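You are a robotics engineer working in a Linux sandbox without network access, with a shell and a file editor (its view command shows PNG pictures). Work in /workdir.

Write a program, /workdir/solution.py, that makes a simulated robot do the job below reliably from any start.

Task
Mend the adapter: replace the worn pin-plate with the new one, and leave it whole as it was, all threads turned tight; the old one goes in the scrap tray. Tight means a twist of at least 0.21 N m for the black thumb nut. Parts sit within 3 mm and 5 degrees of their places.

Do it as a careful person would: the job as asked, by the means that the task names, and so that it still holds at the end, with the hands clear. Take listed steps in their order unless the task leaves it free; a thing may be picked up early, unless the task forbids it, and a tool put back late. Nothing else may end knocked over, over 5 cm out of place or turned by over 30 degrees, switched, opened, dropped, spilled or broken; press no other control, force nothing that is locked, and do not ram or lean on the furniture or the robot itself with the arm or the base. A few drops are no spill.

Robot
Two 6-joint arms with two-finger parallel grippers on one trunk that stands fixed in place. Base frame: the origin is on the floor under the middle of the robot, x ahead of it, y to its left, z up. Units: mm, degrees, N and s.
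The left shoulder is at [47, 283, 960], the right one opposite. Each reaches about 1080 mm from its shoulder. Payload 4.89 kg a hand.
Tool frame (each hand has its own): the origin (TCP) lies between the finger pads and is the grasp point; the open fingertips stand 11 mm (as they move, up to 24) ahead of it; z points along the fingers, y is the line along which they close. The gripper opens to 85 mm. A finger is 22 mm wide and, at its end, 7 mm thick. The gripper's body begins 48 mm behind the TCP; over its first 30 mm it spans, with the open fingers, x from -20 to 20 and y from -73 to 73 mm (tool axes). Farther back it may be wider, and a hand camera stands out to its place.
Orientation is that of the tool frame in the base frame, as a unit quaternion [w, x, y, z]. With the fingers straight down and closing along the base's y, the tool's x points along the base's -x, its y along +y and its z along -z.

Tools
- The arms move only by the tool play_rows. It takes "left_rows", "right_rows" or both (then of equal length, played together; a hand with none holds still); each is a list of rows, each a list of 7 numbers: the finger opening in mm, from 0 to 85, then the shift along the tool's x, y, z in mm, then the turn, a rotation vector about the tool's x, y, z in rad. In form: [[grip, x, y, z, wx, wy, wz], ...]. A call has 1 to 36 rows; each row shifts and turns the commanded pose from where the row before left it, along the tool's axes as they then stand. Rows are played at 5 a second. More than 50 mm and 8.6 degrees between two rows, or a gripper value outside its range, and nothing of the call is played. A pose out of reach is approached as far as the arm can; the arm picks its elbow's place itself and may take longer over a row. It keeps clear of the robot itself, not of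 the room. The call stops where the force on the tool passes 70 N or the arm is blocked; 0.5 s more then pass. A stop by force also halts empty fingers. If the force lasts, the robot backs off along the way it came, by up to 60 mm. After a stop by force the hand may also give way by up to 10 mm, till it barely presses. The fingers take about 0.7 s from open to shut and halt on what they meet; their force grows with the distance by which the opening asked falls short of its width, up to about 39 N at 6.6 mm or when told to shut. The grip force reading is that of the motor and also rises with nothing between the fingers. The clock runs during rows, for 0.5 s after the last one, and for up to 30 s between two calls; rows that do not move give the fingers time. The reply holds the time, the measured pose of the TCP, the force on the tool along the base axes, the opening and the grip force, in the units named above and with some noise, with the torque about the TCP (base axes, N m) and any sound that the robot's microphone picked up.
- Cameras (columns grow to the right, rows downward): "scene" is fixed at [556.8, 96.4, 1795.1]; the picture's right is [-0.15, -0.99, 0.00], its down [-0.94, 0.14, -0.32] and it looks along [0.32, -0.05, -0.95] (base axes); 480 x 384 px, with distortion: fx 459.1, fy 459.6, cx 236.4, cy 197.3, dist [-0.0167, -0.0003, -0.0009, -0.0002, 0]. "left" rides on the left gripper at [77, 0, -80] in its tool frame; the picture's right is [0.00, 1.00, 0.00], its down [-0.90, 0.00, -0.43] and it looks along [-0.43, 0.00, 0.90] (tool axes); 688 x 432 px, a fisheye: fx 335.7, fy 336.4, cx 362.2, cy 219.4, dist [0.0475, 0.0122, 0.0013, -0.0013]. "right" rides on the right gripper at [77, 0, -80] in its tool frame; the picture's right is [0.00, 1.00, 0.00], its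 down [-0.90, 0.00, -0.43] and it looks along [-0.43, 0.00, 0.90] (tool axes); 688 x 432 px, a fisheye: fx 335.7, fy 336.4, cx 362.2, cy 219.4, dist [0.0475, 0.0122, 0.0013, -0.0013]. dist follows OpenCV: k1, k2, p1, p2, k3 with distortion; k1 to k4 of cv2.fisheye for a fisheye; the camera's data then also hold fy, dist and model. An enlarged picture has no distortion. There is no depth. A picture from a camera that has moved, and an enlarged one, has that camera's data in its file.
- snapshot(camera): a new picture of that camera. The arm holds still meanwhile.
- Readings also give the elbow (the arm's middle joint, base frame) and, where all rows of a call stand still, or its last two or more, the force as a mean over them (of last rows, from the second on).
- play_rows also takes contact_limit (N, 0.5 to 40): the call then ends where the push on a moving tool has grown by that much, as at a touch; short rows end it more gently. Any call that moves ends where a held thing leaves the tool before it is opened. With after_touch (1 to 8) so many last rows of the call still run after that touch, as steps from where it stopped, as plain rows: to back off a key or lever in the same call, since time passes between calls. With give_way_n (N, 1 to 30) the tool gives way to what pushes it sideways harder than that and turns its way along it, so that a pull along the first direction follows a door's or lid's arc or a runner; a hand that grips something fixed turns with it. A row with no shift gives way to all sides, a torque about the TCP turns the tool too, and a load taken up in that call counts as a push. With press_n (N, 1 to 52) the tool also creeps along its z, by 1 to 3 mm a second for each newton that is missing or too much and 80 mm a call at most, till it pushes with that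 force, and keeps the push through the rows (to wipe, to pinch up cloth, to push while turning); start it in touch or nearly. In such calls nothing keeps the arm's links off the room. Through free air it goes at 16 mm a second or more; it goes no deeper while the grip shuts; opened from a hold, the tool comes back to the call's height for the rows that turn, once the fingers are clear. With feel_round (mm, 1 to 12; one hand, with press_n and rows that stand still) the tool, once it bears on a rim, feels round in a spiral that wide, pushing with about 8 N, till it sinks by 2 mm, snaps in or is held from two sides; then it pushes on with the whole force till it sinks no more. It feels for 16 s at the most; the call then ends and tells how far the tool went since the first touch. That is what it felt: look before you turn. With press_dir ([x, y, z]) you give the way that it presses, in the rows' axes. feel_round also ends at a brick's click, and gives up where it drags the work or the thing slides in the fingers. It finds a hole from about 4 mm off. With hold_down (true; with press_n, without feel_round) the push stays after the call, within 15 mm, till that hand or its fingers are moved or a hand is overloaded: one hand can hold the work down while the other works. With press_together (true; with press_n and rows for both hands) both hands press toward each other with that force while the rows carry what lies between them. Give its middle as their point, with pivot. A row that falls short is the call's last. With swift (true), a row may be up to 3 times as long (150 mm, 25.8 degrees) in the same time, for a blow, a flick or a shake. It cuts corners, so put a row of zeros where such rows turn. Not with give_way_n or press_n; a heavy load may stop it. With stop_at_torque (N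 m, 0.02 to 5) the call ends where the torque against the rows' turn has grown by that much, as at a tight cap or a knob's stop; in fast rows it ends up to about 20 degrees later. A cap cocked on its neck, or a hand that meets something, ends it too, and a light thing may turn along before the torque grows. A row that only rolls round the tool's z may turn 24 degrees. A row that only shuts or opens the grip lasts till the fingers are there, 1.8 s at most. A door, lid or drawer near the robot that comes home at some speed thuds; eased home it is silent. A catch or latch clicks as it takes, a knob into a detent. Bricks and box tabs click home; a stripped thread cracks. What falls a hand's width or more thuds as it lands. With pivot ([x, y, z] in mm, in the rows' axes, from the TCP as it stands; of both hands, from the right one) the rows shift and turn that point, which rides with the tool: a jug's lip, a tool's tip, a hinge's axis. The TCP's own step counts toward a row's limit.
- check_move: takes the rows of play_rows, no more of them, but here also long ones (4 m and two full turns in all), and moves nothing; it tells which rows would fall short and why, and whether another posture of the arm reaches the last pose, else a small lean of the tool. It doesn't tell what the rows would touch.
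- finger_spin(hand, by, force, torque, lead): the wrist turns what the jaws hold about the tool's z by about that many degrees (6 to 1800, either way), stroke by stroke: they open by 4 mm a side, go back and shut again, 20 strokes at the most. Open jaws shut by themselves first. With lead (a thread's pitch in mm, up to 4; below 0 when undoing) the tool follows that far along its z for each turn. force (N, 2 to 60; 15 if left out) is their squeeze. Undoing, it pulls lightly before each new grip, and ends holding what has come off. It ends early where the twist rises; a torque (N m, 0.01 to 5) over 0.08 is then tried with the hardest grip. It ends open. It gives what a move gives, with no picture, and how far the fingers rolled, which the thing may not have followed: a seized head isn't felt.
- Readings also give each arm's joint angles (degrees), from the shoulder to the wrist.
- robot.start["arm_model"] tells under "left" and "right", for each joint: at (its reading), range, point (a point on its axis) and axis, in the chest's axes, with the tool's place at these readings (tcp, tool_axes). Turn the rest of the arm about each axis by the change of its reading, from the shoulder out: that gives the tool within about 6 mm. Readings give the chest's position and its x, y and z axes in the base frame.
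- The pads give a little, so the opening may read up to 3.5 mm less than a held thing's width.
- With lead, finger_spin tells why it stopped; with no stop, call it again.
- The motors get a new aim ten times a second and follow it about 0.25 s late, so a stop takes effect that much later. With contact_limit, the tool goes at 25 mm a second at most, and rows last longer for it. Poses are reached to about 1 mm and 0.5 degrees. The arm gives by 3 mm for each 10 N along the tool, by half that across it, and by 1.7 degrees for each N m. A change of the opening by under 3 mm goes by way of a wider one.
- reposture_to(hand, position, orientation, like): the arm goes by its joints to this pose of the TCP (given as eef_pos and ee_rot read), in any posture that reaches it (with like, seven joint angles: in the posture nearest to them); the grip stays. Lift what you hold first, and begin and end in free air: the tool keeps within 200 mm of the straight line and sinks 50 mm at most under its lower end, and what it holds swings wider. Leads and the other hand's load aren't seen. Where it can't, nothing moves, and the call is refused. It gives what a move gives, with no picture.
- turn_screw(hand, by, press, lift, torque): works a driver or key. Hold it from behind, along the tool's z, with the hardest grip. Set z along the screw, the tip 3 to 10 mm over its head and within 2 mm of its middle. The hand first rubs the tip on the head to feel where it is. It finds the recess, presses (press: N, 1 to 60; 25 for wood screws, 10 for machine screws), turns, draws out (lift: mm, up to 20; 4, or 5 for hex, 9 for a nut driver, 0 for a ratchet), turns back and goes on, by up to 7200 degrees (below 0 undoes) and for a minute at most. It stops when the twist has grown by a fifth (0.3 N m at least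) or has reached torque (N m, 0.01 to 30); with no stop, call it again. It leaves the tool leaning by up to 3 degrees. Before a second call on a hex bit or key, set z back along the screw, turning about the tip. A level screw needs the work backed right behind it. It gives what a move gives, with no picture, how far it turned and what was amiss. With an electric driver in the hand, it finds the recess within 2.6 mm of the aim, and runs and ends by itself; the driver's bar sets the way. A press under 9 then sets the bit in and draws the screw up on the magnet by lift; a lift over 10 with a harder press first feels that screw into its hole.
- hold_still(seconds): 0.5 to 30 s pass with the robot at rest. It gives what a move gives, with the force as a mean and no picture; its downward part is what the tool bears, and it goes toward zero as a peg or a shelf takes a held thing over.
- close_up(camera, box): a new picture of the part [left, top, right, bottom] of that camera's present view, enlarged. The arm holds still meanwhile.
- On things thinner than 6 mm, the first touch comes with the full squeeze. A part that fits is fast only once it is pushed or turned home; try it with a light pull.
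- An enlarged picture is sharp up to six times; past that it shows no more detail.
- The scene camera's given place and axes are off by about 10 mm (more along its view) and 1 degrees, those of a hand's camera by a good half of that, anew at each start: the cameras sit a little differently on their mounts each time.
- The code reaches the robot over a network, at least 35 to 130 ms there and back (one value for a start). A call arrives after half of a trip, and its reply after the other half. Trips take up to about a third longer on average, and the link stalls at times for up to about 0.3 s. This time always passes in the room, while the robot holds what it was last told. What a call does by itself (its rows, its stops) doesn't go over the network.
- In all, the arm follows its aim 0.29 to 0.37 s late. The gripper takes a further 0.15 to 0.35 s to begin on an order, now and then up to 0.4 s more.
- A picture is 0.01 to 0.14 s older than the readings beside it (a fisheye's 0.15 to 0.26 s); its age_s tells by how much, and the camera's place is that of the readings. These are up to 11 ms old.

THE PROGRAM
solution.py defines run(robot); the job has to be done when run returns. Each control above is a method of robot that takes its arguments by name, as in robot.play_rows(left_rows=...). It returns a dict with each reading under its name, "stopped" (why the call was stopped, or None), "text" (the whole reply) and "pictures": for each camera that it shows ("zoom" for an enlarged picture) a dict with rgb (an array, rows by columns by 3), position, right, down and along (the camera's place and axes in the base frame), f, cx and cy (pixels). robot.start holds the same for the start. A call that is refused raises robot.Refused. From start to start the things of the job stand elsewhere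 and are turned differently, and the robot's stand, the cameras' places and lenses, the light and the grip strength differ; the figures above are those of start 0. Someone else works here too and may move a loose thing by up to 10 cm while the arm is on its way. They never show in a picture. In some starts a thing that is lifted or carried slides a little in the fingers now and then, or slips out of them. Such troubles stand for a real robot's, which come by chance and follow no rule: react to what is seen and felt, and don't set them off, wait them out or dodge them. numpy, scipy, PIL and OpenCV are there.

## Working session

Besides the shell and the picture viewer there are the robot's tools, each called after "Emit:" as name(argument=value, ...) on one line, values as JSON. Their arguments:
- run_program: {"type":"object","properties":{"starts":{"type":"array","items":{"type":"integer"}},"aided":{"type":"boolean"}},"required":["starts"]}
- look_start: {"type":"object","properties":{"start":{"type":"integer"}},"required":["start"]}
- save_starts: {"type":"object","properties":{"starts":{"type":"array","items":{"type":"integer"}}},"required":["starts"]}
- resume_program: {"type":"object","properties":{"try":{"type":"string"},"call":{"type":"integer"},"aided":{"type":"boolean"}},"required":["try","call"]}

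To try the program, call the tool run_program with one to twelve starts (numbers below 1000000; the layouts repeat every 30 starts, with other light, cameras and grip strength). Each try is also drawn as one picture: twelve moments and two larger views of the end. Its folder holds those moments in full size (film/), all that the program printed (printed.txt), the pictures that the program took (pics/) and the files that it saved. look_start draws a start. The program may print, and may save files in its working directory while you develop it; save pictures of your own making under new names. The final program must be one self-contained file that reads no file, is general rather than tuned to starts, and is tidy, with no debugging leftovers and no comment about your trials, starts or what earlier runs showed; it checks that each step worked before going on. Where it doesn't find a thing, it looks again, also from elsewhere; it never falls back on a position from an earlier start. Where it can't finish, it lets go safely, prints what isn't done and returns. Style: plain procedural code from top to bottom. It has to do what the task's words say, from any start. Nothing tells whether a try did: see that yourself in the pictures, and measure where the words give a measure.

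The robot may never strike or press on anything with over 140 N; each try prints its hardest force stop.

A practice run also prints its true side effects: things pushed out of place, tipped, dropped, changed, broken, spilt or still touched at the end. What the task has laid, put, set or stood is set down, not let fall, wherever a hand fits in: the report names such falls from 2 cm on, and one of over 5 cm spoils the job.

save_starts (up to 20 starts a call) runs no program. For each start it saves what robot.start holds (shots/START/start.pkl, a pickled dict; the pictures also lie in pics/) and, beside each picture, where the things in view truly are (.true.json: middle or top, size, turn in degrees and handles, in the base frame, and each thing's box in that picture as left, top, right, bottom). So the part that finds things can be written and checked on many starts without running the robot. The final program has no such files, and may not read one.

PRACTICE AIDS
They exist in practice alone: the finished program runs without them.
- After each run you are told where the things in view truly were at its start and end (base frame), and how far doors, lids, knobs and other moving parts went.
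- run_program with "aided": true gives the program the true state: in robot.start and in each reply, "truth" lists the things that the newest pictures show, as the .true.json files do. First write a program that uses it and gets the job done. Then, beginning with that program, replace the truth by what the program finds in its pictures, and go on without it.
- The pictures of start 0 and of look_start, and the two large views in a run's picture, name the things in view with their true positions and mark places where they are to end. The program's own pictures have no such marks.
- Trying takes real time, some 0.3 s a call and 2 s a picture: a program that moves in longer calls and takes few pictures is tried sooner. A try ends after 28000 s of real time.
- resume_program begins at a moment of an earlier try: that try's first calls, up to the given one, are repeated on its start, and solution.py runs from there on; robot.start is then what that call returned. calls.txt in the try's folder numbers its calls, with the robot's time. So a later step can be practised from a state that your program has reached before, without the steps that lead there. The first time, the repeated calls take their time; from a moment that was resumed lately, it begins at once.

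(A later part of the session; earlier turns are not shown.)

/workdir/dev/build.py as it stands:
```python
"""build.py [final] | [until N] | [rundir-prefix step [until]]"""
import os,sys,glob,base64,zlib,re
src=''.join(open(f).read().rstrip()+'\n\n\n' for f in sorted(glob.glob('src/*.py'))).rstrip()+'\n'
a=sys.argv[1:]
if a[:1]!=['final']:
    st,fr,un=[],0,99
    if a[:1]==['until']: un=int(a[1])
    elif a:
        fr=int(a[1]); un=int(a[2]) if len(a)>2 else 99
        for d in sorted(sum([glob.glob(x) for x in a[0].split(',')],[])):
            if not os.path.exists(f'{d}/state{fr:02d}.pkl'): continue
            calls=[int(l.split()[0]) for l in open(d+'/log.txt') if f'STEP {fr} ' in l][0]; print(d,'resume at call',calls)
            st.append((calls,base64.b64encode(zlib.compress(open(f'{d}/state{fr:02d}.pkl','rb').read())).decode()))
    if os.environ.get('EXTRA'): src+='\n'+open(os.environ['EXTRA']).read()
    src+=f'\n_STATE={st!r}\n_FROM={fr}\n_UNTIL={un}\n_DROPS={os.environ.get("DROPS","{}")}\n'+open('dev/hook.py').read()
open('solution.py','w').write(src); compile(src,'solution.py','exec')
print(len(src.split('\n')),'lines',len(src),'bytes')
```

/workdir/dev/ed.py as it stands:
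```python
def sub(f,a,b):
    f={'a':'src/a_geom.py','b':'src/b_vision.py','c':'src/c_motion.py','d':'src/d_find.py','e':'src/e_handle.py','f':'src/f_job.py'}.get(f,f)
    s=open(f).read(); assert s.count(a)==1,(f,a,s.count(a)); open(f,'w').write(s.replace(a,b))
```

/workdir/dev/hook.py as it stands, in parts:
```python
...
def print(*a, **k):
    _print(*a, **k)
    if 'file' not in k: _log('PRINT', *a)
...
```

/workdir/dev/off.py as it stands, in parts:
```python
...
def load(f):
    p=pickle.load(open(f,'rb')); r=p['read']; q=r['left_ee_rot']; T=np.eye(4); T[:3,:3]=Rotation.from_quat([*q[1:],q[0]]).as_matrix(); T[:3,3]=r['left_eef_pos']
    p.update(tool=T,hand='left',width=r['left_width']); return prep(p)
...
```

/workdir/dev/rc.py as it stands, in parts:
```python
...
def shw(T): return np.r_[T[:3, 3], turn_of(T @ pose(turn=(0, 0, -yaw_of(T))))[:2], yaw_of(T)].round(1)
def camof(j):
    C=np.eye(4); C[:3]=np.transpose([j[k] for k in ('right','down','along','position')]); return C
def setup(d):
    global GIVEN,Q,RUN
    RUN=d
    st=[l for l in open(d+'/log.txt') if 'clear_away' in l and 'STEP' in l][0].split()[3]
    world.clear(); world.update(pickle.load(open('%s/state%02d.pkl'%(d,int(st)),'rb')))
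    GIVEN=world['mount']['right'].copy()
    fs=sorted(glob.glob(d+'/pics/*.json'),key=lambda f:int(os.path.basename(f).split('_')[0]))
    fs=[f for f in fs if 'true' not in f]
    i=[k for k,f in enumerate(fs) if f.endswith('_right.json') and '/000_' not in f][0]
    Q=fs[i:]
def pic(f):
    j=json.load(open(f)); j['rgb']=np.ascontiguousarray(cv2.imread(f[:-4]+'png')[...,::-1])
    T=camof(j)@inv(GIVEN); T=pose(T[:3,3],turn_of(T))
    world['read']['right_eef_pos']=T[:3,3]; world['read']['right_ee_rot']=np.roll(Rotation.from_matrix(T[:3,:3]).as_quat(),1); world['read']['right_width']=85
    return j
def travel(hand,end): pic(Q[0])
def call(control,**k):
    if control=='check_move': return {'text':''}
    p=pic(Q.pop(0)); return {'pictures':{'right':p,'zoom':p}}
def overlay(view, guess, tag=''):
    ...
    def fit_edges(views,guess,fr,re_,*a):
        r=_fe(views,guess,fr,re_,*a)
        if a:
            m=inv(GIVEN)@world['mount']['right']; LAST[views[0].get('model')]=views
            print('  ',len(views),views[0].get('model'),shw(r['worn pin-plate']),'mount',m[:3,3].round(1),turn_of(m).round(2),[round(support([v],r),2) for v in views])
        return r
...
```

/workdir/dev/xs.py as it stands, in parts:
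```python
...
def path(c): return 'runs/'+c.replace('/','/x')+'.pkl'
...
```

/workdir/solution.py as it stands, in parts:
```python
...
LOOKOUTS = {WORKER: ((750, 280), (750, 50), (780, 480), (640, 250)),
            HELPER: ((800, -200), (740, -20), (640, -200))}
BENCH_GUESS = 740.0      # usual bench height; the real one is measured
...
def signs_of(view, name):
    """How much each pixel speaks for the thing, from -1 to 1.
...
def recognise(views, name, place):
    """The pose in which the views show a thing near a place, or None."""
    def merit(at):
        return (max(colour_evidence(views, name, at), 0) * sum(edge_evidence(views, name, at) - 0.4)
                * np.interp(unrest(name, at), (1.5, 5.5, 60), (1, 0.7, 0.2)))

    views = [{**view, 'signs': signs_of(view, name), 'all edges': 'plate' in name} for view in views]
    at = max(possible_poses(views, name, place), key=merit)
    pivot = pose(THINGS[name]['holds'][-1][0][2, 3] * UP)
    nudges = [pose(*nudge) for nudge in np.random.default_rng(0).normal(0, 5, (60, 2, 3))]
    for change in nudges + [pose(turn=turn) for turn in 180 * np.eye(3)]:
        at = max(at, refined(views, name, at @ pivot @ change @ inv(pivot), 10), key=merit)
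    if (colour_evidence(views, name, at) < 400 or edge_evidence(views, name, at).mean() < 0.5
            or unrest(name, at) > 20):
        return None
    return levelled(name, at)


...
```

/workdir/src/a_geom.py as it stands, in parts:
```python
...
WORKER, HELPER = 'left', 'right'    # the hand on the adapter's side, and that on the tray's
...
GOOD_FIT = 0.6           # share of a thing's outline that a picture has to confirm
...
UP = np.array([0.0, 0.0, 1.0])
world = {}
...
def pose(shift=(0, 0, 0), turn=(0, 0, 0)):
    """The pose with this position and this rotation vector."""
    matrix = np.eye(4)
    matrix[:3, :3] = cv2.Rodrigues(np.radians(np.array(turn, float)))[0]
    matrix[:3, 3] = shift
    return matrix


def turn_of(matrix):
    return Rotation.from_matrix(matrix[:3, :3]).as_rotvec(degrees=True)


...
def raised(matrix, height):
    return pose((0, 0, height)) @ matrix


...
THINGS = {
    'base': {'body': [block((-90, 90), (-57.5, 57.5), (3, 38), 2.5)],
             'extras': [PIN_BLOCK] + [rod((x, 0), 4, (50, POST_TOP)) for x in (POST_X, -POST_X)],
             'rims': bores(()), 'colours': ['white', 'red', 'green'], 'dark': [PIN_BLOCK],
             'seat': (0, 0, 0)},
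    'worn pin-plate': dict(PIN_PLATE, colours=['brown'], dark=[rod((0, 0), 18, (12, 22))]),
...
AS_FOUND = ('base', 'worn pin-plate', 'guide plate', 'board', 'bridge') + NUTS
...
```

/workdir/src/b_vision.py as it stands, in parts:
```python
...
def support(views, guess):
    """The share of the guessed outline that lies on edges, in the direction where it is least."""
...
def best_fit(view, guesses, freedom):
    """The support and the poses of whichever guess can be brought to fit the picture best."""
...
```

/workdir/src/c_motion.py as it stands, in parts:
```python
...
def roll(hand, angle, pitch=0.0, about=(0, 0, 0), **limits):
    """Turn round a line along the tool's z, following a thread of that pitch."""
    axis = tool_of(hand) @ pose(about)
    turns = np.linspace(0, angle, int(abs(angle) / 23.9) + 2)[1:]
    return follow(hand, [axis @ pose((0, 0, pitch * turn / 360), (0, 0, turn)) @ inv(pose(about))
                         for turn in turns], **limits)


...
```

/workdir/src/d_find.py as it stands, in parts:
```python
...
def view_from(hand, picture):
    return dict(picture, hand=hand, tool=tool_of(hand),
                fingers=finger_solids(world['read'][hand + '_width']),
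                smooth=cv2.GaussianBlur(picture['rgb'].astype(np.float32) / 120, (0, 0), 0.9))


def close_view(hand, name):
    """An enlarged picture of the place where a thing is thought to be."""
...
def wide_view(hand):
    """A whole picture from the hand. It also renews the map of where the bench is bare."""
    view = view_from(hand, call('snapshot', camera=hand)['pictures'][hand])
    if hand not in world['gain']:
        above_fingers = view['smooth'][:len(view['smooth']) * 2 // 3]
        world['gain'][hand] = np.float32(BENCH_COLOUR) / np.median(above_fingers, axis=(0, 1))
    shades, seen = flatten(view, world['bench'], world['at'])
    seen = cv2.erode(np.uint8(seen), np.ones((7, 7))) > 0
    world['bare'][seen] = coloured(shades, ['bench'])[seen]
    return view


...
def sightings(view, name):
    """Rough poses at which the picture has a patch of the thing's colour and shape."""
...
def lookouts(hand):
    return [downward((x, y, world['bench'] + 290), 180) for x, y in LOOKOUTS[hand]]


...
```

```bash
cd /workdir && cat > dev/rc2.py <<'EOF'
"""replay calibrations, old and new way"""
import sys
A=sys.argv[1:]; __name__='x'
exec(open('dev/rc.py').read())
def setup2(d,hand):
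    global GIVEN,Q,H
    H=hand
    if hand=='right': setup(d); return
    world.clear(); world.update(pickle.load(open('%s/state01.pkl'%d,'rb'))); GIVEN=world['mount'][hand].copy()
    fs=sorted(glob.glob(d+'/pics/*.json'),key=lambda f:int(os.path.basename(f).split('_')[0]))
    Q=[f for f in fs if 'true' not in f and '/000_' not in f]
def pic(f):
    j=json.load(open(f)); j['rgb']=np.ascontiguousarray(cv2.imread(f[:-4]+'png')[...,::-1])
    T=camof(j)@inv(GIVEN); T=pose(T[:3,3],turn_of(T))
    world['read'][H+'_eef_pos']=T[:3,3]; world['read'][H+'_ee_rot']=np.roll(Rotation.from_matrix(T[:3,:3]).as_quat(),1); world['read'][H+'_width']=85
    return j
def call(control,**k):
    p=pic(Q.pop(0)); return {'pictures':{H:p,'zoom':p}}
def cal2(hand, names):
    def stack(at):
        return {name: at @ pose(np.subtract(THINGS[name]['seat'], THINGS[first]['seat'])) for name in names}
    first, given, play = names[0], world['mount'][hand], (6, 6, 6, 1, 1, 1)
    for lookout in lookouts(hand) * 2:
        travel(hand, lookout)
        view = wide_view(hand)
        quality, fit = best_fit(view, map(stack, sightings(view, first)), (15, 15, 6, 0, 0, 8))
        if quality < GOOD_FIT - 0.2:
            continue
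        at = raised(fit[first], world['bench'] - fit[first][2, 3])
        world['at'].update(stack(at))
        wide, close = [], []
        for yaw, lean in ((90, 0), (180, 0), (180, 30), (270, 0)):
            travel(hand, None)
            wide.append(view_from(hand, call('snapshot', camera=hand)['pictures'][hand]))
            at = fit_edges(wide, stack(at), (20, 20, 0, 0, 0, 5), (40, 24, 16, 8, 4), play)[first]
            world['at'].update(stack(at))
            close.append(close_view(hand, first))
        fit = max(stack(at), stack(at @ pose(turn=180 * UP)), key=lambda way: support(close, way))
        fit = fit_edges(close+[view], fit, (20, 20, 3 * (hand == WORKER), 0, 0, 10), (6, 4, 3, 2), play)
        world['at'].update(fit)
        return [round(float(support([v], fit)),2) for v in close+[view]]
for d in A[1:]:
    hand=A[0]; names=AS_FOUND if hand=='left' else ['worn pin-plate']; out=[]
    for f in (calibrate,cal2):
        try: setup2(d,hand); s=f(hand,names); m=inv(GIVEN)@world['mount'][hand]; out+= [shw(world['at'][names[0]])[[0,1,2,5]],m[:3,3].round(1),turn_of(m).round(1),s or '|']
        except Exception as e: out+=[repr(e)[:40]]
    print(d[5:],*out,flush=True)
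EOF
export OMP_NUM_THREADS=1; python dev/rc2.py right runs/027_* runs/022_* > /tmp/r.txt 2>&1 & python dev/rc2.py left runs/027_* runs/022_* > /tmp/l.txt 2>&1; wait; cat /tmp/r.txt /tmp/l.txt | sed 's/  */ /g'
```

```text
027_start1 IndexError('list index out of range') IndexError('list index out of range')
027_start11 [683.5 -44.6 740. 89.7] [ 3.4 -1.4 -5.1] [-0.4 -0.3 -0.2] | [683.5 -44.6 740. 89.5] [ 3.2 -1.5 -5.1] [-0.5 -0.3 0. ] [0.97, 0.97, 0.97, 0.97, 0.97]
027_start17 [685.6 7.4 740.1 89.7] [-2.3 -7.1 3. ] [-1.1 0.5 -0.3] | [685.6 7.4 740.1 89.6] [-2.3 -6.8 3. ] [-1.1 0.5 -0.3] [0.97, 0.97, 0.96, 0.97, 0.97]
027_start2 [685.1 -94.8 741. 90.3] [-0.1 -4.8 -6.4] [-0.5 0.6 0.7] | [685.1 -94.8 741. 90.2] [ 0.1 -5.1 -6.4] [-0.6 0.5 0.7] [0.97, 0.97, 0.97, 0.78, 0.97]
027_start21 [742.9 -40.8 740.5 89.3] [ 4.6 5.7 -17.4] [-0.1 0.1 0.5] | [742.9 -40.8 740.5 89.4] [ 4.4 5.7 -17.3] [-0.1 0.2 0.5] [0.97, 0.97, 0.97, 0.97, 0.97]
027_start24 [693.8 121.8 740.3 87.1] [ 9.2 4.1 -4.6] [-0.5 -2.1 2.4] | [693.6 122. 740.3 90. ] [ 3. 6. -4.8] [ 0. -0.2 0. ] [0.97, 0.97, 0.97, 0.97, 0.97]
027_start26 [697.8 155.2 740.8 89.6] [-4.7 -1.1 -4.7] [-0.7 -0. -0.5] | [697.8 155.2 740.8 89.3] [-4.7 -1.1 -4.8] [-0.7 -0.1 -0.2] [0.97, 0.97, 0.97, 0.97, 0.96]
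027_start4 [685.2 -45.5 738.7 90.3] [ 1.4 -1.6 -14.3] [-0.5 0.2 -0.1] | [685.3 -45.5 738.7 90. ] [ 2. -2. -14.2] [-0.6 0. 0.1] [0.97, 0.97, 0.97, 0.97, 0.97]
027_start5 [685.3 -44.1 740.2 89.4] [ 2.8 -4. 12.4] [-0.6 0.2 0.5] | [685.3 -44.1 740.2 89.2] [ 2.5 -3.7 12.3] [-0.5 0.2 0.6] [0.97, 0.97, 0.96, 0.97, 0.97]
027_start9 [735.5 4.6 739.8 90.3] [ 1.4 1.9 -2.8] [-0.2 0.3 -0.2] | [735.5 4.6 739.8 90.2] [ 1.3 2.1 -2.9] [-0.2 0.3 -0.1] [0.97, 0.97, 0.97, 0.97, 0.97]
022_start0 [736.6 -42.7 740. 90. ] [ 5.1 2.4 -3.7] [-0.4 -0.1 -0.1] | [736.7 -42.7 740. 90. ] [ 5. 2.5 -3.7] [-0.4 -0.1 -0.1] [0.97, 0.97, 0.97, 0.97, 0.97]
022_start10 [686.3 55.3 740.5 90. ] [-4.2 -4.8 -1. ] [-0. 1. 0.4] | [686.2 55.2 740.5 90. ] [-3.8 -4.9 -1. ] [-0.1 0.9 0.4] [0.97, 0.97, 0.96, 0.97, 0.97]
022_start3 [683.9 -58.6 740.5 89.2] [ 3.2 -2.7 -6.8] [-0.2 0.5 0.5] | [684. -58.6 740.5 89.1] [ 3.4 -3.5 -6.7] [-0.5 0.5 0.5] [0.97, 0.97, 0.97, 0.97, 0.97]
022_start9 IndexError('list index out of range') IndexError('list index out of range')
027_start1 [884.2 105.2 740.6 90.2] [ 0.1 -3.5 -10.1] [-0.1 0.5 -0.4] | [884.2 105.2 740.6 90.2] [ 0. -3.3 -10.1] [-0. 0.5 -0.4] [0.98, 0.98, 0.98, 0.96, 0.96]
027_start11 [833.4 104.9 740.2 90. ] [-2.7 -1.1 0.3] [0.4 0.7 0.2] | [833.4 104.9 740.2 90.2] [-3.2 -1.2 0.3] [ 0.3 0.8 -0. ] [0.97, 0.98, 0.99, 0.97, 0.98]
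027_start17 [835.5 156.4 740.8 90.2] [ 0.8 4.6 11.7] [-0. 0.4 -0.5] | [835.5 156.4 740.8 90.2] [ 0.8 4.7 11.8] [ 0. 0.4 -0.5] [0.96, 0.98, 0.98, 0.96, 0.97]
027_start2 [835.3 54.5 740.2 90.2] [ 2.7 -1. 7. ] [-0.6 -0. -0.1] | [835.3 54.5 740.2 90.2] [ 2.7 -1. 7. ] [-0.6 -0. -0.1] [0.97, 0.96, 0.99, 0.97, 0.97]
027_start21 [885.3 104. 741.2 90.1] [-2.3 -4.7 0.7] [-0.6 -0. -0.3] | [885.3 104. 741.2 90.1] [-2.4 -4.5 0.7] [-0.5 0. -0.3] [0.98, 0.99, 0.99, 0.98, 0.97]
027_start24 [884.8 103.9 740.3 90. ] [-4.7 2. 2.8] [-0.2 -0.4 0.3] | [884.9 103.9 740.2 90.3] [-5.1 1.9 2.8] [-0.2 -0.2 0.1] [0.95, 0.97, 0.97, 0.94, 0.96]
027_start26 [884.6 103.9 740.1 89.9] [-1.2 5.3 -6.6] [ 0. -0.5 -0.7] | [884.6 103.9 740.1 90.1] [-1.7 5.4 -6.5] [ 0. -0.3 -0.9] [0.94, 0.97, 0.96, 0.98, 0.96]
027_start4 [836. 104.4 740.6 90. ] [ 2.5 -2.9 -1.8] [ 0.1 0.2 -0. ] | [836. 104.4 740.6 90.2] [ 2. -3. -1.9] [ 0.1 0.3 -0.2] [0.98, 0.99, 0.99, 0.98, 0.97]
027_start5 [835.4 104.2 740.8 90. ] [ 1.1 0.3 -1.8] [ 0.3 -0.3 0.6] | [835.4 104.2 740.8 90.2] [ 1. 0.1 -1.8] [ 0.3 -0.2 0.4] [0.96, 0.93, 0.97, 0.96, 0.96]
027_start9 [884.2 154.8 740.9 90. ] [-6.4 5.1 -2.1] [-0.6 -0.4 0.3] | [884.2 154.8 740.9 90.2] [-6.7 5.3 -2.1] [-0.6 -0.3 0.2] [0.96, 0.94, 0.97, 0.97, 0.97]
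022_start0 [885.8 106.5 740.4 90. ] [ 4.7 -3.5 -0.8] [ 0.6 0.4 -0.1] | [885.8 106.5 740.4 90.1] [ 4.5 -3.5 -0.8] [ 0.6 0.5 -0.2] [0.96, 0.96, 0.97, 0.96, 0.97]
022_start10 [836.1 205.4 740.9 90.2] [ 2.8 -6.3 -2.1] [0.1 0.3 0.1] | [836.1 205.4 740.8 90.4] [ 2.5 -6.4 -2.2] [ 0.1 0.3 -0. ] [0.96, 0.97, 0.96, 0.96, 0.95]
022_start3 [835.2 154.1 739.8 90.2] [-0.7 -3.5 -3.2] [ 0.7 0.8 -0. ] | [835.2 154.1 739.8 90.4] [-1.1 -3.7 -3.3] [ 0.6 1. -0.2] [0.96, 0.97, 0.97, 0.97, 0.97]
022_start9 [884.1 154.9 741. 90.1] [-6.5 5.3 -2.2] [-0.6 -0.3 0.2] | [884.2 154.9 741. 90.2] [-6.6 5.4 -2.2] [-0.6 -0.3 0.2] [0.95, 0.97, 0.97, 0.97, 0.96]
```

```bash
cd /workdir && cat > /tmp/e.py <<'EOF'
exec(open('dev/ed.py').read())
sub('a',"HELPER: ((800, -200), (740, -20), (640, -200))}","HELPER: ((740, 0), (800, -200), (640, -200))}")
sub('d',"""    views = [{**view, 'signs': signs_of(view, name), 'all edges': 'plate' in name} for view in views]
""","""    views = [{**view, 'signs': signs_of(view, name), 'all edges': 'plate' in name}
             for view in views]
""")
EOF
python /tmp/e.py; awk 'length>100 {print FILENAME": "FNR}' src/*.py; python dev/build.py final; python -m pyflakes solution.py 2>&1 | head; grep -n "truth\|open(\|pickle" solution.py; cp solution.py dev/final_v5.py; rm -rf src_v5; cp -r src src_v5
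```

```text
1551 lines 67735 bytes
python3.13: No module named pyflakes
```

Emit:
run_program(starts=[42,43,44,45,46,47,48,49,50,51,52,53])

```text
start 42: the program ran to its end; ended at 1063 s after 489 calls; force stops 0; side effects: none; picture: runs/028_start42/film.png
truly, at the start (base frame, mm): pin-plate middle [773.0, 341.0, 751.0], turned -176.0 degrees; white guide plate middle [835.0, 105.0, 811.0], turned -90.0 degrees; green reference board middle [835.0, 105.0, 819.0], turned -90.0 degrees; red hold-down bridge middle [835.0, 105.0, 828.0], turned -90.0 degrees; black thumb nut middle [835.0, 161.0, 852.0], turned -90.0 degrees; black thumb nut middle [835.0, 49.0, 852.0], turned -90.0 degrees; worn pin-plate middle [835.0, 105.0, 801.0], turned -90.0 degrees; scrap tray top [845.0, -205.0, 744.0], turned -90.0 degrees; adapter base middle [833.0, 105.0, 798.0], turned -90.0 degrees; scrap tray middle [845.0, -205.0, 757.0], turned -90.0 degrees
truly, at the end (base frame, mm): pin-plate middle [835.0, 105.0, 801.0], turned -90.0 degrees; white guide plate middle [835.0, 106.0, 811.0], turned -90.0 degrees; green reference board middle [835.0, 106.0, 819.0], turned -90.0 degrees; red hold-down bridge middle [835.0, 105.0, 828.0], turned -90.0 degrees; black thumb nut middle [835.0, 161.0, 852.0], turned 94.0 degrees; black thumb nut middle [835.0, 49.0, 852.0], turned -41.0 degrees; worn pin-plate middle [846.0, -204.0, 755.0], turned -90.0 degrees; scrap tray top [845.0, -205.0, 744.0], turned -90.0 degrees
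The second nut takes 0.39 N m.
Trying again: the left arm has fallen short.
The first nut takes 0.36 N m.
The adapter is mended and tight, and the worn pin-plate is in the scrap tray.

start 43: the program ran to its end; ended at 882 s after 415 calls; force stops 0; side effects: none; picture: runs/028_start43/film.png
truly, at the start (base frame, mm): pin-plate middle [882.0, 492.0, 751.0], turned -125.0 degrees; white guide plate middle [835.0, 155.0, 811.0], turned -90.0 degrees; green reference board middle [835.0, 155.0, 819.0], turned -90.0 degrees; red hold-down bridge middle [835.0, 155.0, 828.0], turned -90.0 degrees; black thumb nut middle [835.0, 211.0, 852.0], turned -90.0 degrees; black thumb nut middle [835.0, 99.0, 852.0], turned -90.0 degrees; worn pin-plate middle [835.0, 155.0, 801.0], turned -90.0 degrees; scrap tray top [845.0, -155.0, 744.0], turned -90.0 degrees; white weighing cup middle [360.0, 760.0, 930.0], turned 0.0 degrees
truly, at the end (base frame, mm): pin-plate middle [835.0, 156.0, 801.0], turned -90.0 degrees; white guide plate middle [835.0, 156.0, 811.0], turned -90.0 degrees; green reference board middle [835.0, 156.0, 819.0], turned -90.0 degrees; red hold-down bridge middle [835.0, 156.0, 828.0], turned -90.0 degrees; black thumb nut middle [835.0, 211.0, 852.0], turned -45.0 degrees; black thumb nut middle [835.0, 99.0, 852.0], turned -43.0 degrees; worn pin-plate middle [846.0, -153.0, 755.0], turned -90.0 degrees; scrap tray top [845.0, -155.0, 744.0], turned -90.0 degrees
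The second nut takes 0.37 N m.
The first nut takes 0.36 N m.
The adapter is mended and tight, and the worn pin-plate is in the scrap tray.

start 44: the program ran to its end; ended at 988 s after 451 calls; force stops 0; side effects: none; picture: runs/028_start44/film.png
truly, at the start (base frame, mm): pin-plate middle [862.0, 519.0, 751.0], turned 94.0 degrees; white guide plate middle [835.0, 205.0, 811.0], turned -90.0 degrees; green reference board middle [835.0, 205.0, 819.0], turned -90.0 degrees; red hold-down bridge middle [835.0, 205.0, 828.0], turned -90.0 degrees; black thumb nut middle [835.0, 261.0, 852.0], turned -90.0 degrees; black thumb nut middle [835.0, 149.0, 852.0], turned -90.0 degrees; worn pin-plate middle [835.0, 205.0, 801.0], turned -90.0 degrees; scrap tray top [845.0, -105.0, 744.0], turned -90.0 degrees
truly, at the end (base frame, mm): pin-plate middle [835.0, 204.0, 801.0], turned -90.0 degrees; white guide plate middle [835.0, 205.0, 811.0], turned -90.0 degrees; green reference board middle [835.0, 205.0, 819.0], turned -90.0 degrees; red hold-down bridge middle [835.0, 205.0, 828.0], turned -89.0 degrees; black thumb nut middle [835.0, 261.0, 852.0], turned -44.0 degrees; black thumb nut middle [835.0, 149.0, 852.0], turned -78.0 degrees; worn pin-plate middle [845.0, -103.0, 755.0], turned -90.0 degrees; scrap tray top [845.0, -105.0, 744.0], turned -90.0 degrees; adapter base middle [833.0, 205.0, 798.0], turned -90.0 degrees
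Trying again: the second nut has slipped out of the fingers.
The second nut takes 0.38 N m.
The first nut takes 0.38 N m.
The adapter is mended and tight, and the worn pin-plate is in the scrap tray.

start 45: the program ran to its end; ended at 1173 s after 554 calls; force stops 0; side effects: none; picture: runs/028_start45/film.png
truly, at the start (base frame, mm): pin-plate middle [866.0, 326.0, 751.0], turned -106.0 degrees; white guide plate middle [835.0, 105.0, 811.0], turned -90.0 degrees; green reference board middle [835.0, 105.0, 819.0], turned -90.0 degrees; red hold-down bridge middle [835.0, 105.0, 828.0], turned -90.0 degrees; black thumb nut middle [835.0, 161.0, 852.0], turned -90.0 degrees; black thumb nut middle [835.0, 49.0, 852.0], turned -90.0 degrees; worn pin-plate middle [835.0, 105.0, 801.0], turned -90.0 degrees; scrap tray top [845.0, -205.0, 744.0], turned -90.0 degrees; white weighing cup middle [360.0, 710.0, 930.0], turned 0.0 degrees; scrap tray middle [845.0, -205.0, 757.0], turned -90.0 degrees
truly, at the end (base frame, mm): pin-plate middle [835.0, 105.0, 801.0], turned -90.0 degrees; white guide plate middle [835.0, 105.0, 811.0], turned -90.0 degrees; green reference board middle [835.0, 105.0, 819.0], turned -90.0 degrees; red hold-down bridge middle [836.0, 105.0, 828.0], turned 90.0 degrees; black thumb nut middle [835.0, 161.0, 852.0], turned -23.0 degrees; black thumb nut middle [835.0, 49.0, 852.0], turned -42.0 degrees; worn pin-plate middle [845.0, -205.0, 755.0], turned -90.0 degrees; scrap tray top [845.0, -205.0, 744.0], turned -90.0 degrees
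Trying again: the bridge has slipped out of the fingers.
Trying again: the fingers have met something over the bridge.
The second nut takes 0.38 N m.
The first nut takes 0.40 N m.
The adapter is mended and tight, and the worn pin-plate is in the scrap tray.

start 46: the program ran to its end; ended at 19 s after 6 calls; force stops 0; side effects: none; picture: runs/028_start46/film.png
truly, at the start (base frame, mm): pin-plate middle [780.0, 167.0, 751.0], turned 88.0 degrees; white guide plate middle [885.0, 105.0, 811.0], turned -90.0 degrees; green reference board middle [885.0, 105.0, 819.0], turned -90.0 degrees; red hold-down bridge middle [885.0, 105.0, 828.0], turned -90.0 degrees; black thumb nut middle [885.0, 161.0, 852.0], turned -90.0 degrees; black thumb nut middle [885.0, 49.0, 852.0], turned -90.0 degrees; worn pin-plate middle [885.0, 105.0, 801.0], turned -90.0 degrees; scrap tray top [895.0, -205.0, 744.0], turned -90.0 degrees
truly, at the end (base frame, mm): pin-plate middle [780.0, 167.0, 751.0], turned 88.0 degrees; white guide plate middle [885.0, 105.0, 811.0], turned -90.0 degrees; green reference board middle [885.0, 105.0, 819.0], turned -90.0 degrees; red hold-down bridge middle [885.0, 105.0, 828.0], turned -90.0 degrees; black thumb nut middle [885.0, 161.0, 852.0], turned -90.0 degrees; black thumb nut middle [885.0, 49.0, 852.0], turned -90.0 degrees; worn pin-plate middle [885.0, 105.0, 801.0], turned -90.0 degrees; scrap tray top [895.0, -205.0, 744.0], turned -90.0 degrees
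Stopped: the left arm has fallen short. Not done: find the adapter and the new pin-plate; take off the first nut; take off the second nut; take off the bridge; take off the guide plate; take off the worn pin-plate; fit the new pin-plate; fit the guide plate; fit the board; fit the bridge; fit the second nut; fit the first nut; pass the worn pin-plate to the other hand; check the adapter; put the worn pin-plate in the scrap tray

start 47: the program ran to its end; ended at 452 s after 250 calls; force stops 0; side effects: none; picture: runs/028_start47/film.png
truly, at the start (base frame, mm): pin-plate middle [803.0, 296.0, 751.0], turned -167.0 degrees; white guide plate middle [835.0, 155.0, 811.0], turned -90.0 degrees; green reference board middle [835.0, 155.0, 819.0], turned -90.0 degrees; red hold-down bridge middle [835.0, 155.0, 828.0], turned -90.0 degrees; black thumb nut middle [835.0, 211.0, 852.0], turned -90.0 degrees; black thumb nut middle [835.0, 99.0, 852.0], turned -90.0 degrees; worn pin-plate middle [835.0, 155.0, 801.0], turned -90.0 degrees; scrap tray top [845.0, -155.0, 744.0], turned -90.0 degrees
truly, at the end (base frame, mm): pin-plate middle [803.0, 296.0, 751.0], turned -167.0 degrees; white guide plate middle [809.0, 523.0, 758.0], turned -90.0 degrees; green reference board middle [809.0, 524.0, 766.0], turned -90.0 degrees; red hold-down bridge middle [717.0, 428.0, 756.0], turned -90.0 degrees; black thumb nut middle [808.0, 460.0, 749.0], turned -158.0 degrees; black thumb nut middle [876.0, 400.0, 748.0], turned -156.0 degrees; worn pin-plate middle [835.0, 155.0, 801.0], turned -90.0 degrees; scrap tray top [845.0, -155.0, 744.0], turned -90.0 degrees
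Trying again: the guide plate has met something on its way down.
Trying again: the guide plate has met something on its way down.
Trying again: the guide plate has met something on its way down.
Trying again: the guide plate has met something on its way down.
Trying again: the guide plate has met something on its way down.
Trying again: the guide plate has met something on its way down.
Trying again: the guide plate has met something on its way down.
Trying again: the guide plate has met something on its way down.
Trying again: the guide plate has met something on its way down.
Trying again: the guide plate has met something on its way down.
Trying again: the guide plate has met something on its way down.
Trying again: the guide plate has met something on its way down.
Trying again: the guide plate has met something on its way down.
Trying again: the guide plate has met something on its way down.
Stopped: the guide plate could not be put in place. Not done: take off the guide plate; take off the worn pin-plate; fit the new pin-plate; fit the guide plate; fit the board; fit the bridge; fit the second nut; fit the first nut; pass the worn pin-plate to the other hand; check the adapter; put the worn pin-plate in the scrap tray

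start 48: the program ran to its end; ended at 1275 s after 645 calls; force stops 0; side effects: none; picture: runs/028_start48/film.png
truly, at the start (base frame, mm): pin-plate middle [971.0, 299.0, 751.0], turned 131.0 degrees; white guide plate middle [885.0, 105.0, 811.0], turned -90.0 degrees; green reference board middle [885.0, 105.0, 819.0], turned -90.0 degrees; red hold-down bridge middle [885.0, 105.0, 828.0], turned -90.0 degrees; black thumb nut middle [885.0, 161.0, 852.0], turned -90.0 degrees; black thumb nut middle [885.0, 49.0, 852.0], turned -90.0 degrees; worn pin-plate middle [885.0, 105.0, 801.0], turned -90.0 degrees; scrap tray top [895.0, -205.0, 744.0], turned -90.0 degrees; white weighing cup middle [410.0, 710.0, 930.0], turned 0.0 degrees; scrap tray middle [895.0, -205.0, 757.0], turned -90.0 degrees
truly, at the end (base frame, mm): pin-plate middle [885.0, 99.0, 801.0], turned -91.0 degrees; white guide plate middle [885.0, 99.0, 811.0], turned -91.0 degrees; green reference board middle [884.0, 98.0, 819.0], turned -91.0 degrees; red hold-down bridge middle [885.0, 98.0, 828.0], turned -91.0 degrees; black thumb nut middle [855.0, 286.0, 748.0], turned -159.0 degrees; black thumb nut middle [883.0, 43.0, 852.0], turned -42.0 degrees; worn pin-plate middle [734.0, -45.0, 751.0], turned -90.0 degrees; scrap tray top [895.0, -205.0, 744.0], turned -90.0 degrees
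The second nut takes 0.34 N m.
Trying again: the second nut has stuck.
Trying again: the second nut has stuck.
Trying again: the second nut has stuck.
Trying again: the second nut has stuck.
Trying again: the second nut has stuck.
Trying again: the second nut has stuck.
Trying again: the second nut has stuck.
Trying again: the second nut has stuck.
Trying again: the second nut has stuck.
Trying again: the second nut has stuck.
Trying again: the second nut has stuck.
Trying again: the second nut has stuck.
Trying again: the second nut has stuck.
Stopped: the second nut could not be put in place. Not done: fit the second nut; fit the first nut; pass the worn pin-plate to the other hand; check the adapter; put the worn pin-plate in the scrap tray

start 49: the program ran to its end; ended at 846 s after 411 calls; force stops 0; side effects: none; picture: runs/028_start49/film.png
truly, at the start (base frame, mm): pin-plate middle [847.0, 318.0, 751.0], turned -8.0 degrees; white guide plate middle [885.0, 155.0, 811.0], turned -90.0 degrees; green reference board middle [885.0, 155.0, 819.0], turned -90.0 degrees; red hold-down bridge middle [885.0, 155.0, 828.0], turned -90.0 degrees; black thumb nut middle [885.0, 211.0, 852.0], turned -90.0 degrees; black thumb nut middle [885.0, 99.0, 852.0], turned -90.0 degrees; worn pin-plate middle [885.0, 155.0, 801.0], turned -90.0 degrees; scrap tray top [895.0, -155.0, 744.0], turned -90.0 degrees
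truly, at the end (base frame, mm): pin-plate middle [884.0, 155.0, 801.0], turned -90.0 degrees; white guide plate middle [885.0, 155.0, 811.0], turned -90.0 degrees; green reference board middle [885.0, 155.0, 819.0], turned -90.0 degrees; red hold-down bridge middle [885.0, 155.0, 828.0], turned -89.0 degrees; black thumb nut middle [884.0, 211.0, 852.0], turned -46.0 degrees; black thumb nut middle [885.0, 99.0, 852.0], turned -45.0 degrees; worn pin-plate middle [894.0, -154.0, 755.0], turned -90.0 degrees; scrap tray top [895.0, -155.0, 744.0], turned -90.0 degrees
The second nut takes 0.35 N m.
The first nut takes 0.38 N m.
The adapter is mended and tight, and the worn pin-plate is in the scrap tray.

start 50: the program ran to its end; ended at 898 s after 429 calls; force stops 0; side effects: none; picture: runs/028_start50/film.png
truly, at the start (base frame, mm): pin-plate middle [961.0, 332.0, 751.0], turned 23.0 degrees; white guide plate middle [885.0, 105.0, 811.0], turned -90.0 degrees; green reference board middle [885.0, 105.0, 819.0], turned -90.0 degrees; red hold-down bridge middle [885.0, 105.0, 828.0], turned -90.0 degrees; black thumb nut middle [885.0, 161.0, 852.0], turned -90.0 degrees; black thumb nut middle [885.0, 49.0, 852.0], turned -90.0 degrees; worn pin-plate middle [885.0, 105.0, 801.0], turned -90.0 degrees; scrap tray top [895.0, -205.0, 744.0], turned -90.0 degrees; scrap tray middle [895.0, -205.0, 757.0], turned -90.0 degrees
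truly, at the end (base frame, mm): pin-plate middle [885.0, 106.0, 801.0], turned -91.0 degrees; white guide plate middle [885.0, 105.0, 811.0], turned -90.0 degrees; green reference board middle [885.0, 105.0, 819.0], turned -90.0 degrees; red hold-down bridge middle [885.0, 105.0, 828.0], turned -90.0 degrees; black thumb nut middle [885.0, 161.0, 852.0], turned -47.0 degrees; black thumb nut middle [885.0, 49.0, 852.0], turned 81.0 degrees; worn pin-plate middle [897.0, -204.0, 755.0], turned -90.0 degrees; scrap tray top [895.0, -205.0, 744.0], turned -90.0 degrees
The second nut takes 0.40 N m.
The first nut takes 0.35 N m.
The adapter is mended and tight, and the worn pin-plate is in the scrap tray.

start 51: the program ran to its end; ended at 867 s after 392 calls; force stops 0; side effects: none; picture: runs/028_start51/film.png
truly, at the start (base frame, mm): pin-plate middle [815.0, 344.0, 751.0], turned -50.0 degrees; white guide plate middle [885.0, 105.0, 811.0], turned -90.0 degrees; green reference board middle [885.0, 105.0, 819.0], turned -90.0 degrees; red hold-down bridge middle [885.0, 105.0, 828.0], turned -90.0 degrees; black thumb nut middle [885.0, 161.0, 852.0], turned -90.0 degrees; black thumb nut middle [885.0, 49.0, 852.0], turned -90.0 degrees; worn pin-plate middle [885.0, 105.0, 801.0], turned -90.0 degrees; scrap tray top [895.0, -205.0, 744.0], turned -90.0 degrees
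truly, at the end (base frame, mm): pin-plate middle [885.0, 105.0, 801.0], turned -90.0 degrees; white guide plate middle [885.0, 105.0, 811.0], turned -90.0 degrees; green reference board middle [886.0, 105.0, 819.0], turned -90.0 degrees; red hold-down bridge middle [886.0, 106.0, 828.0], turned -90.0 degrees; black thumb nut middle [885.0, 161.0, 852.0], turned -46.0 degrees; black thumb nut middle [885.0, 49.0, 852.0], turned -40.0 degrees; worn pin-plate middle [897.0, -204.0, 755.0], turned -90.0 degrees; scrap tray top [895.0, -205.0, 744.0], turned -90.0 degrees
The second nut takes 0.36 N m.
The first nut takes 0.38 N m.
The adapter is mended and tight, and the worn pin-plate is in the scrap tray.

start 52: the program ran to its end; ended at 935 s after 434 calls; force stops 0; side effects: none; picture: runs/028_start52/film.png
truly, at the start (base frame, mm): pin-plate middle [871.0, 456.0, 751.0], turned 69.0 degrees; white guide plate middle [885.0, 105.0, 811.0], turned -90.0 degrees; green reference board middle [885.0, 105.0, 819.0], turned -90.0 degrees; red hold-down bridge middle [885.0, 105.0, 828.0], turned -90.0 degrees; black thumb nut middle [885.0, 161.0, 852.0], turned -90.0 degrees; black thumb nut middle [885.0, 49.0, 852.0], turned -90.0 degrees; worn pin-plate middle [885.0, 105.0, 801.0], turned -90.0 degrees; scrap tray top [895.0, -205.0, 744.0], turned -90.0 degrees; white weighing cup middle [410.0, 710.0, 930.0], turned 0.0 degrees
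truly, at the end (base frame, mm): pin-plate middle [884.0, 105.0, 801.0], turned -90.0 degrees; white guide plate middle [884.0, 105.0, 811.0], turned -90.0 degrees; green reference board middle [884.0, 105.0, 819.0], turned -90.0 degrees; red hold-down bridge middle [884.0, 106.0, 828.0], turned -91.0 degrees; black thumb nut middle [885.0, 161.0, 852.0], turned -47.0 degrees; black thumb nut middle [884.0, 49.0, 852.0], turned 110.0 degrees; worn pin-plate middle [896.0, -207.0, 755.0], turned -91.0 degrees; scrap tray top [895.0, -205.0, 744.0], turned -90.0 degrees
The second nut takes 0.35 N m.
The first nut takes 0.34 N m.
The adapter is mended and tight, and the worn pin-plate is in the scrap tray.

start 53: the program ran to its end; ended at 844 s after 392 calls; force stops 0; side effects: none; picture: runs/028_start53/film.png
truly, at the start (base frame, mm): pin-plate middle [926.0, 373.0, 751.0], turned 119.0 degrees; white guide plate middle [885.0, 105.0, 811.0], turned -90.0 degrees; green reference board middle [885.0, 105.0, 819.0], turned -90.0 degrees; red hold-down bridge middle [885.0, 105.0, 828.0], turned -90.0 degrees; black thumb nut middle [885.0, 161.0, 852.0], turned -90.0 degrees; black thumb nut middle [885.0, 49.0, 852.0], turned -90.0 degrees; worn pin-plate middle [885.0, 105.0, 801.0], turned -90.0 degrees; scrap tray top [895.0, -205.0, 744.0], turned -90.0 degrees; white weighing cup middle [410.0, 710.0, 930.0], turned 0.0 degrees
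truly, at the end (base frame, mm): pin-plate middle [885.0, 105.0, 801.0], turned -90.0 degrees; white guide plate middle [885.0, 105.0, 811.0], turned -90.0 degrees; green reference board middle [885.0, 105.0, 819.0], turned -90.0 degrees; red hold-down bridge middle [886.0, 105.0, 828.0], turned -90.0 degrees; black thumb nut middle [885.0, 161.0, 852.0], turned -48.0 degrees; black thumb nut middle [885.0, 49.0, 852.0], turned -42.0 degrees; worn pin-plate middle [894.0, -206.0, 755.0], turned -90.0 degrees; scrap tray top [895.0, -205.0, 744.0], turned -90.0 degrees
The second nut takes 0.36 N m.
The first nut takes 0.36 N m.
The adapter is mended and tight, and the worn pin-plate is in the scrap tray.
```

```bash
cd /workdir && cat runs/028_start46/calls.txt; ls runs/028_start46/pics runs/028_start46/film; ls runs/028_start47/pics | grep -v json | tr '\n' ' '; echo; ls runs/028_start48/pics | grep -v json | tr '\n' ' '
```

```text
1 3.8 s play_rows
2 7.4 s play_rows
3 7.5 s snapshot
4 11.7 s play_rows
5 16.4 s play_rows
6 18.6 s play_rows
runs/028_start46/film:
00_0s.png
01_0s.png
02_7s.png
03_7s.png
04_7s.png
05_7s.png
06_16s.png
07_16s.png
08_16s.png
09_16s.png
10_19s.png
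11_19s.png

runs/028_start46/pics:
000_left.json
000_left.png
000_right.json
000_right.png
000_scene.json
000_scene.png
004_left.json
004_left.png
000_left.png 000_right.png 000_scene.png 004_left.png 007_left.png 008_zoom.png 010_left.png 011_zoom.png 014_left.png 015_zoom.png 018_left.png 019_zoom.png 022_left.png 025_left.png 029_zoom.png 030_zoom.png 092_zoom.png 093_left.png 102_zoom.png 104_zoom.png 157_zoom.png 158_left.png 167_zoom.png 168_zoom.png 175_zoom.png 176_left.png 184_zoom.png 185_zoom.png 194_zoom.png 195_left.png 198_left.png 200_zoom.png 201_left.png 204_left.png 206_zoom.png 207_left.png 210_left.png 213_zoom.png 214_left.png 217_left.png 219_zoom.png 220_left.png 223_left.png 225_zoom.png 226_left.png 229_left.png 232_zoom.png 233_left.png 236_left.png 238_zoom.png 239_left.png 242_left.png 244_zoom.png 245_left.png 248_left.png 250_zoom.png 251_left.png 255_left.png 257_zoom.png 258_left.png 261_left.png 263_zoom.png 264_left.png 267_left.png 269_zoom.png 270_left.png 274_left.png 276_zoom.png 277_left.png 280_left.png 282_zoom.png 283_left.png 286_left.png 
000_left.png 000_right.png 000_scene.png 004_left.png 007_left.png 008_zoom.png 010_left.png 011_zoom.png 014_left.png 015_zoom.png 018_left.png 019_zoom.png 022_left.png 025_left.png 029_zoom.png 030_zoom.png 091_zoom.png 092_left.png 102_zoom.png 103_zoom.png 159_zoom.png 160_left.png 169_zoom.png 170_zoom.png 179_zoom.png 180_left.png 188_zoom.png 189_zoom.png 197_zoom.png 198_left.png 207_zoom.png 208_zoom.png 223_zoom.png 224_left.png 232_zoom.png 235_zoom.png 247_zoom.png 248_zoom.png 261_zoom.png 264_zoom.png 267_zoom.png 279_zoom.png 280_zoom.png 286_zoom.png 289_zoom.png 293_zoom.png 300_zoom.png 301_zoom.png 307_zoom.png 310_zoom.png 313_zoom.png 319_zoom.png 321_zoom.png 327_zoom.png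 395_zoom.png 398_left.png 401_left.png 405_left.png 409_zoom.png 422_left.png 425_left.png 428_left.png 433_zoom.png 444_left.png 447_left.png 450_left.png 454_zoom.png 472_left.png 475_left.png 478_left.png 482_zoom.png 494_left.png 497_left.png 500_left.png 504_zoom.png 518_left.png 522_left.png 525_left.png 529_zoom.png 541_left.png 544_left.png 547_left.png 552_zoom.png 569_left.png 572_left.png 575_left.png 579_zoom.png 593_left.png 596_left.png 599_left.png 603_zoom.png 615_left.png 618_left.png 621_left.png 626_zoom.png 640_left.png 643_left.png 646_left.png 650_zoom.png 662_left.png 665_left.png 668_left.png 672_zoom.png 684_left.png 687_left.png 690_left.png 694_zoom.png 
```

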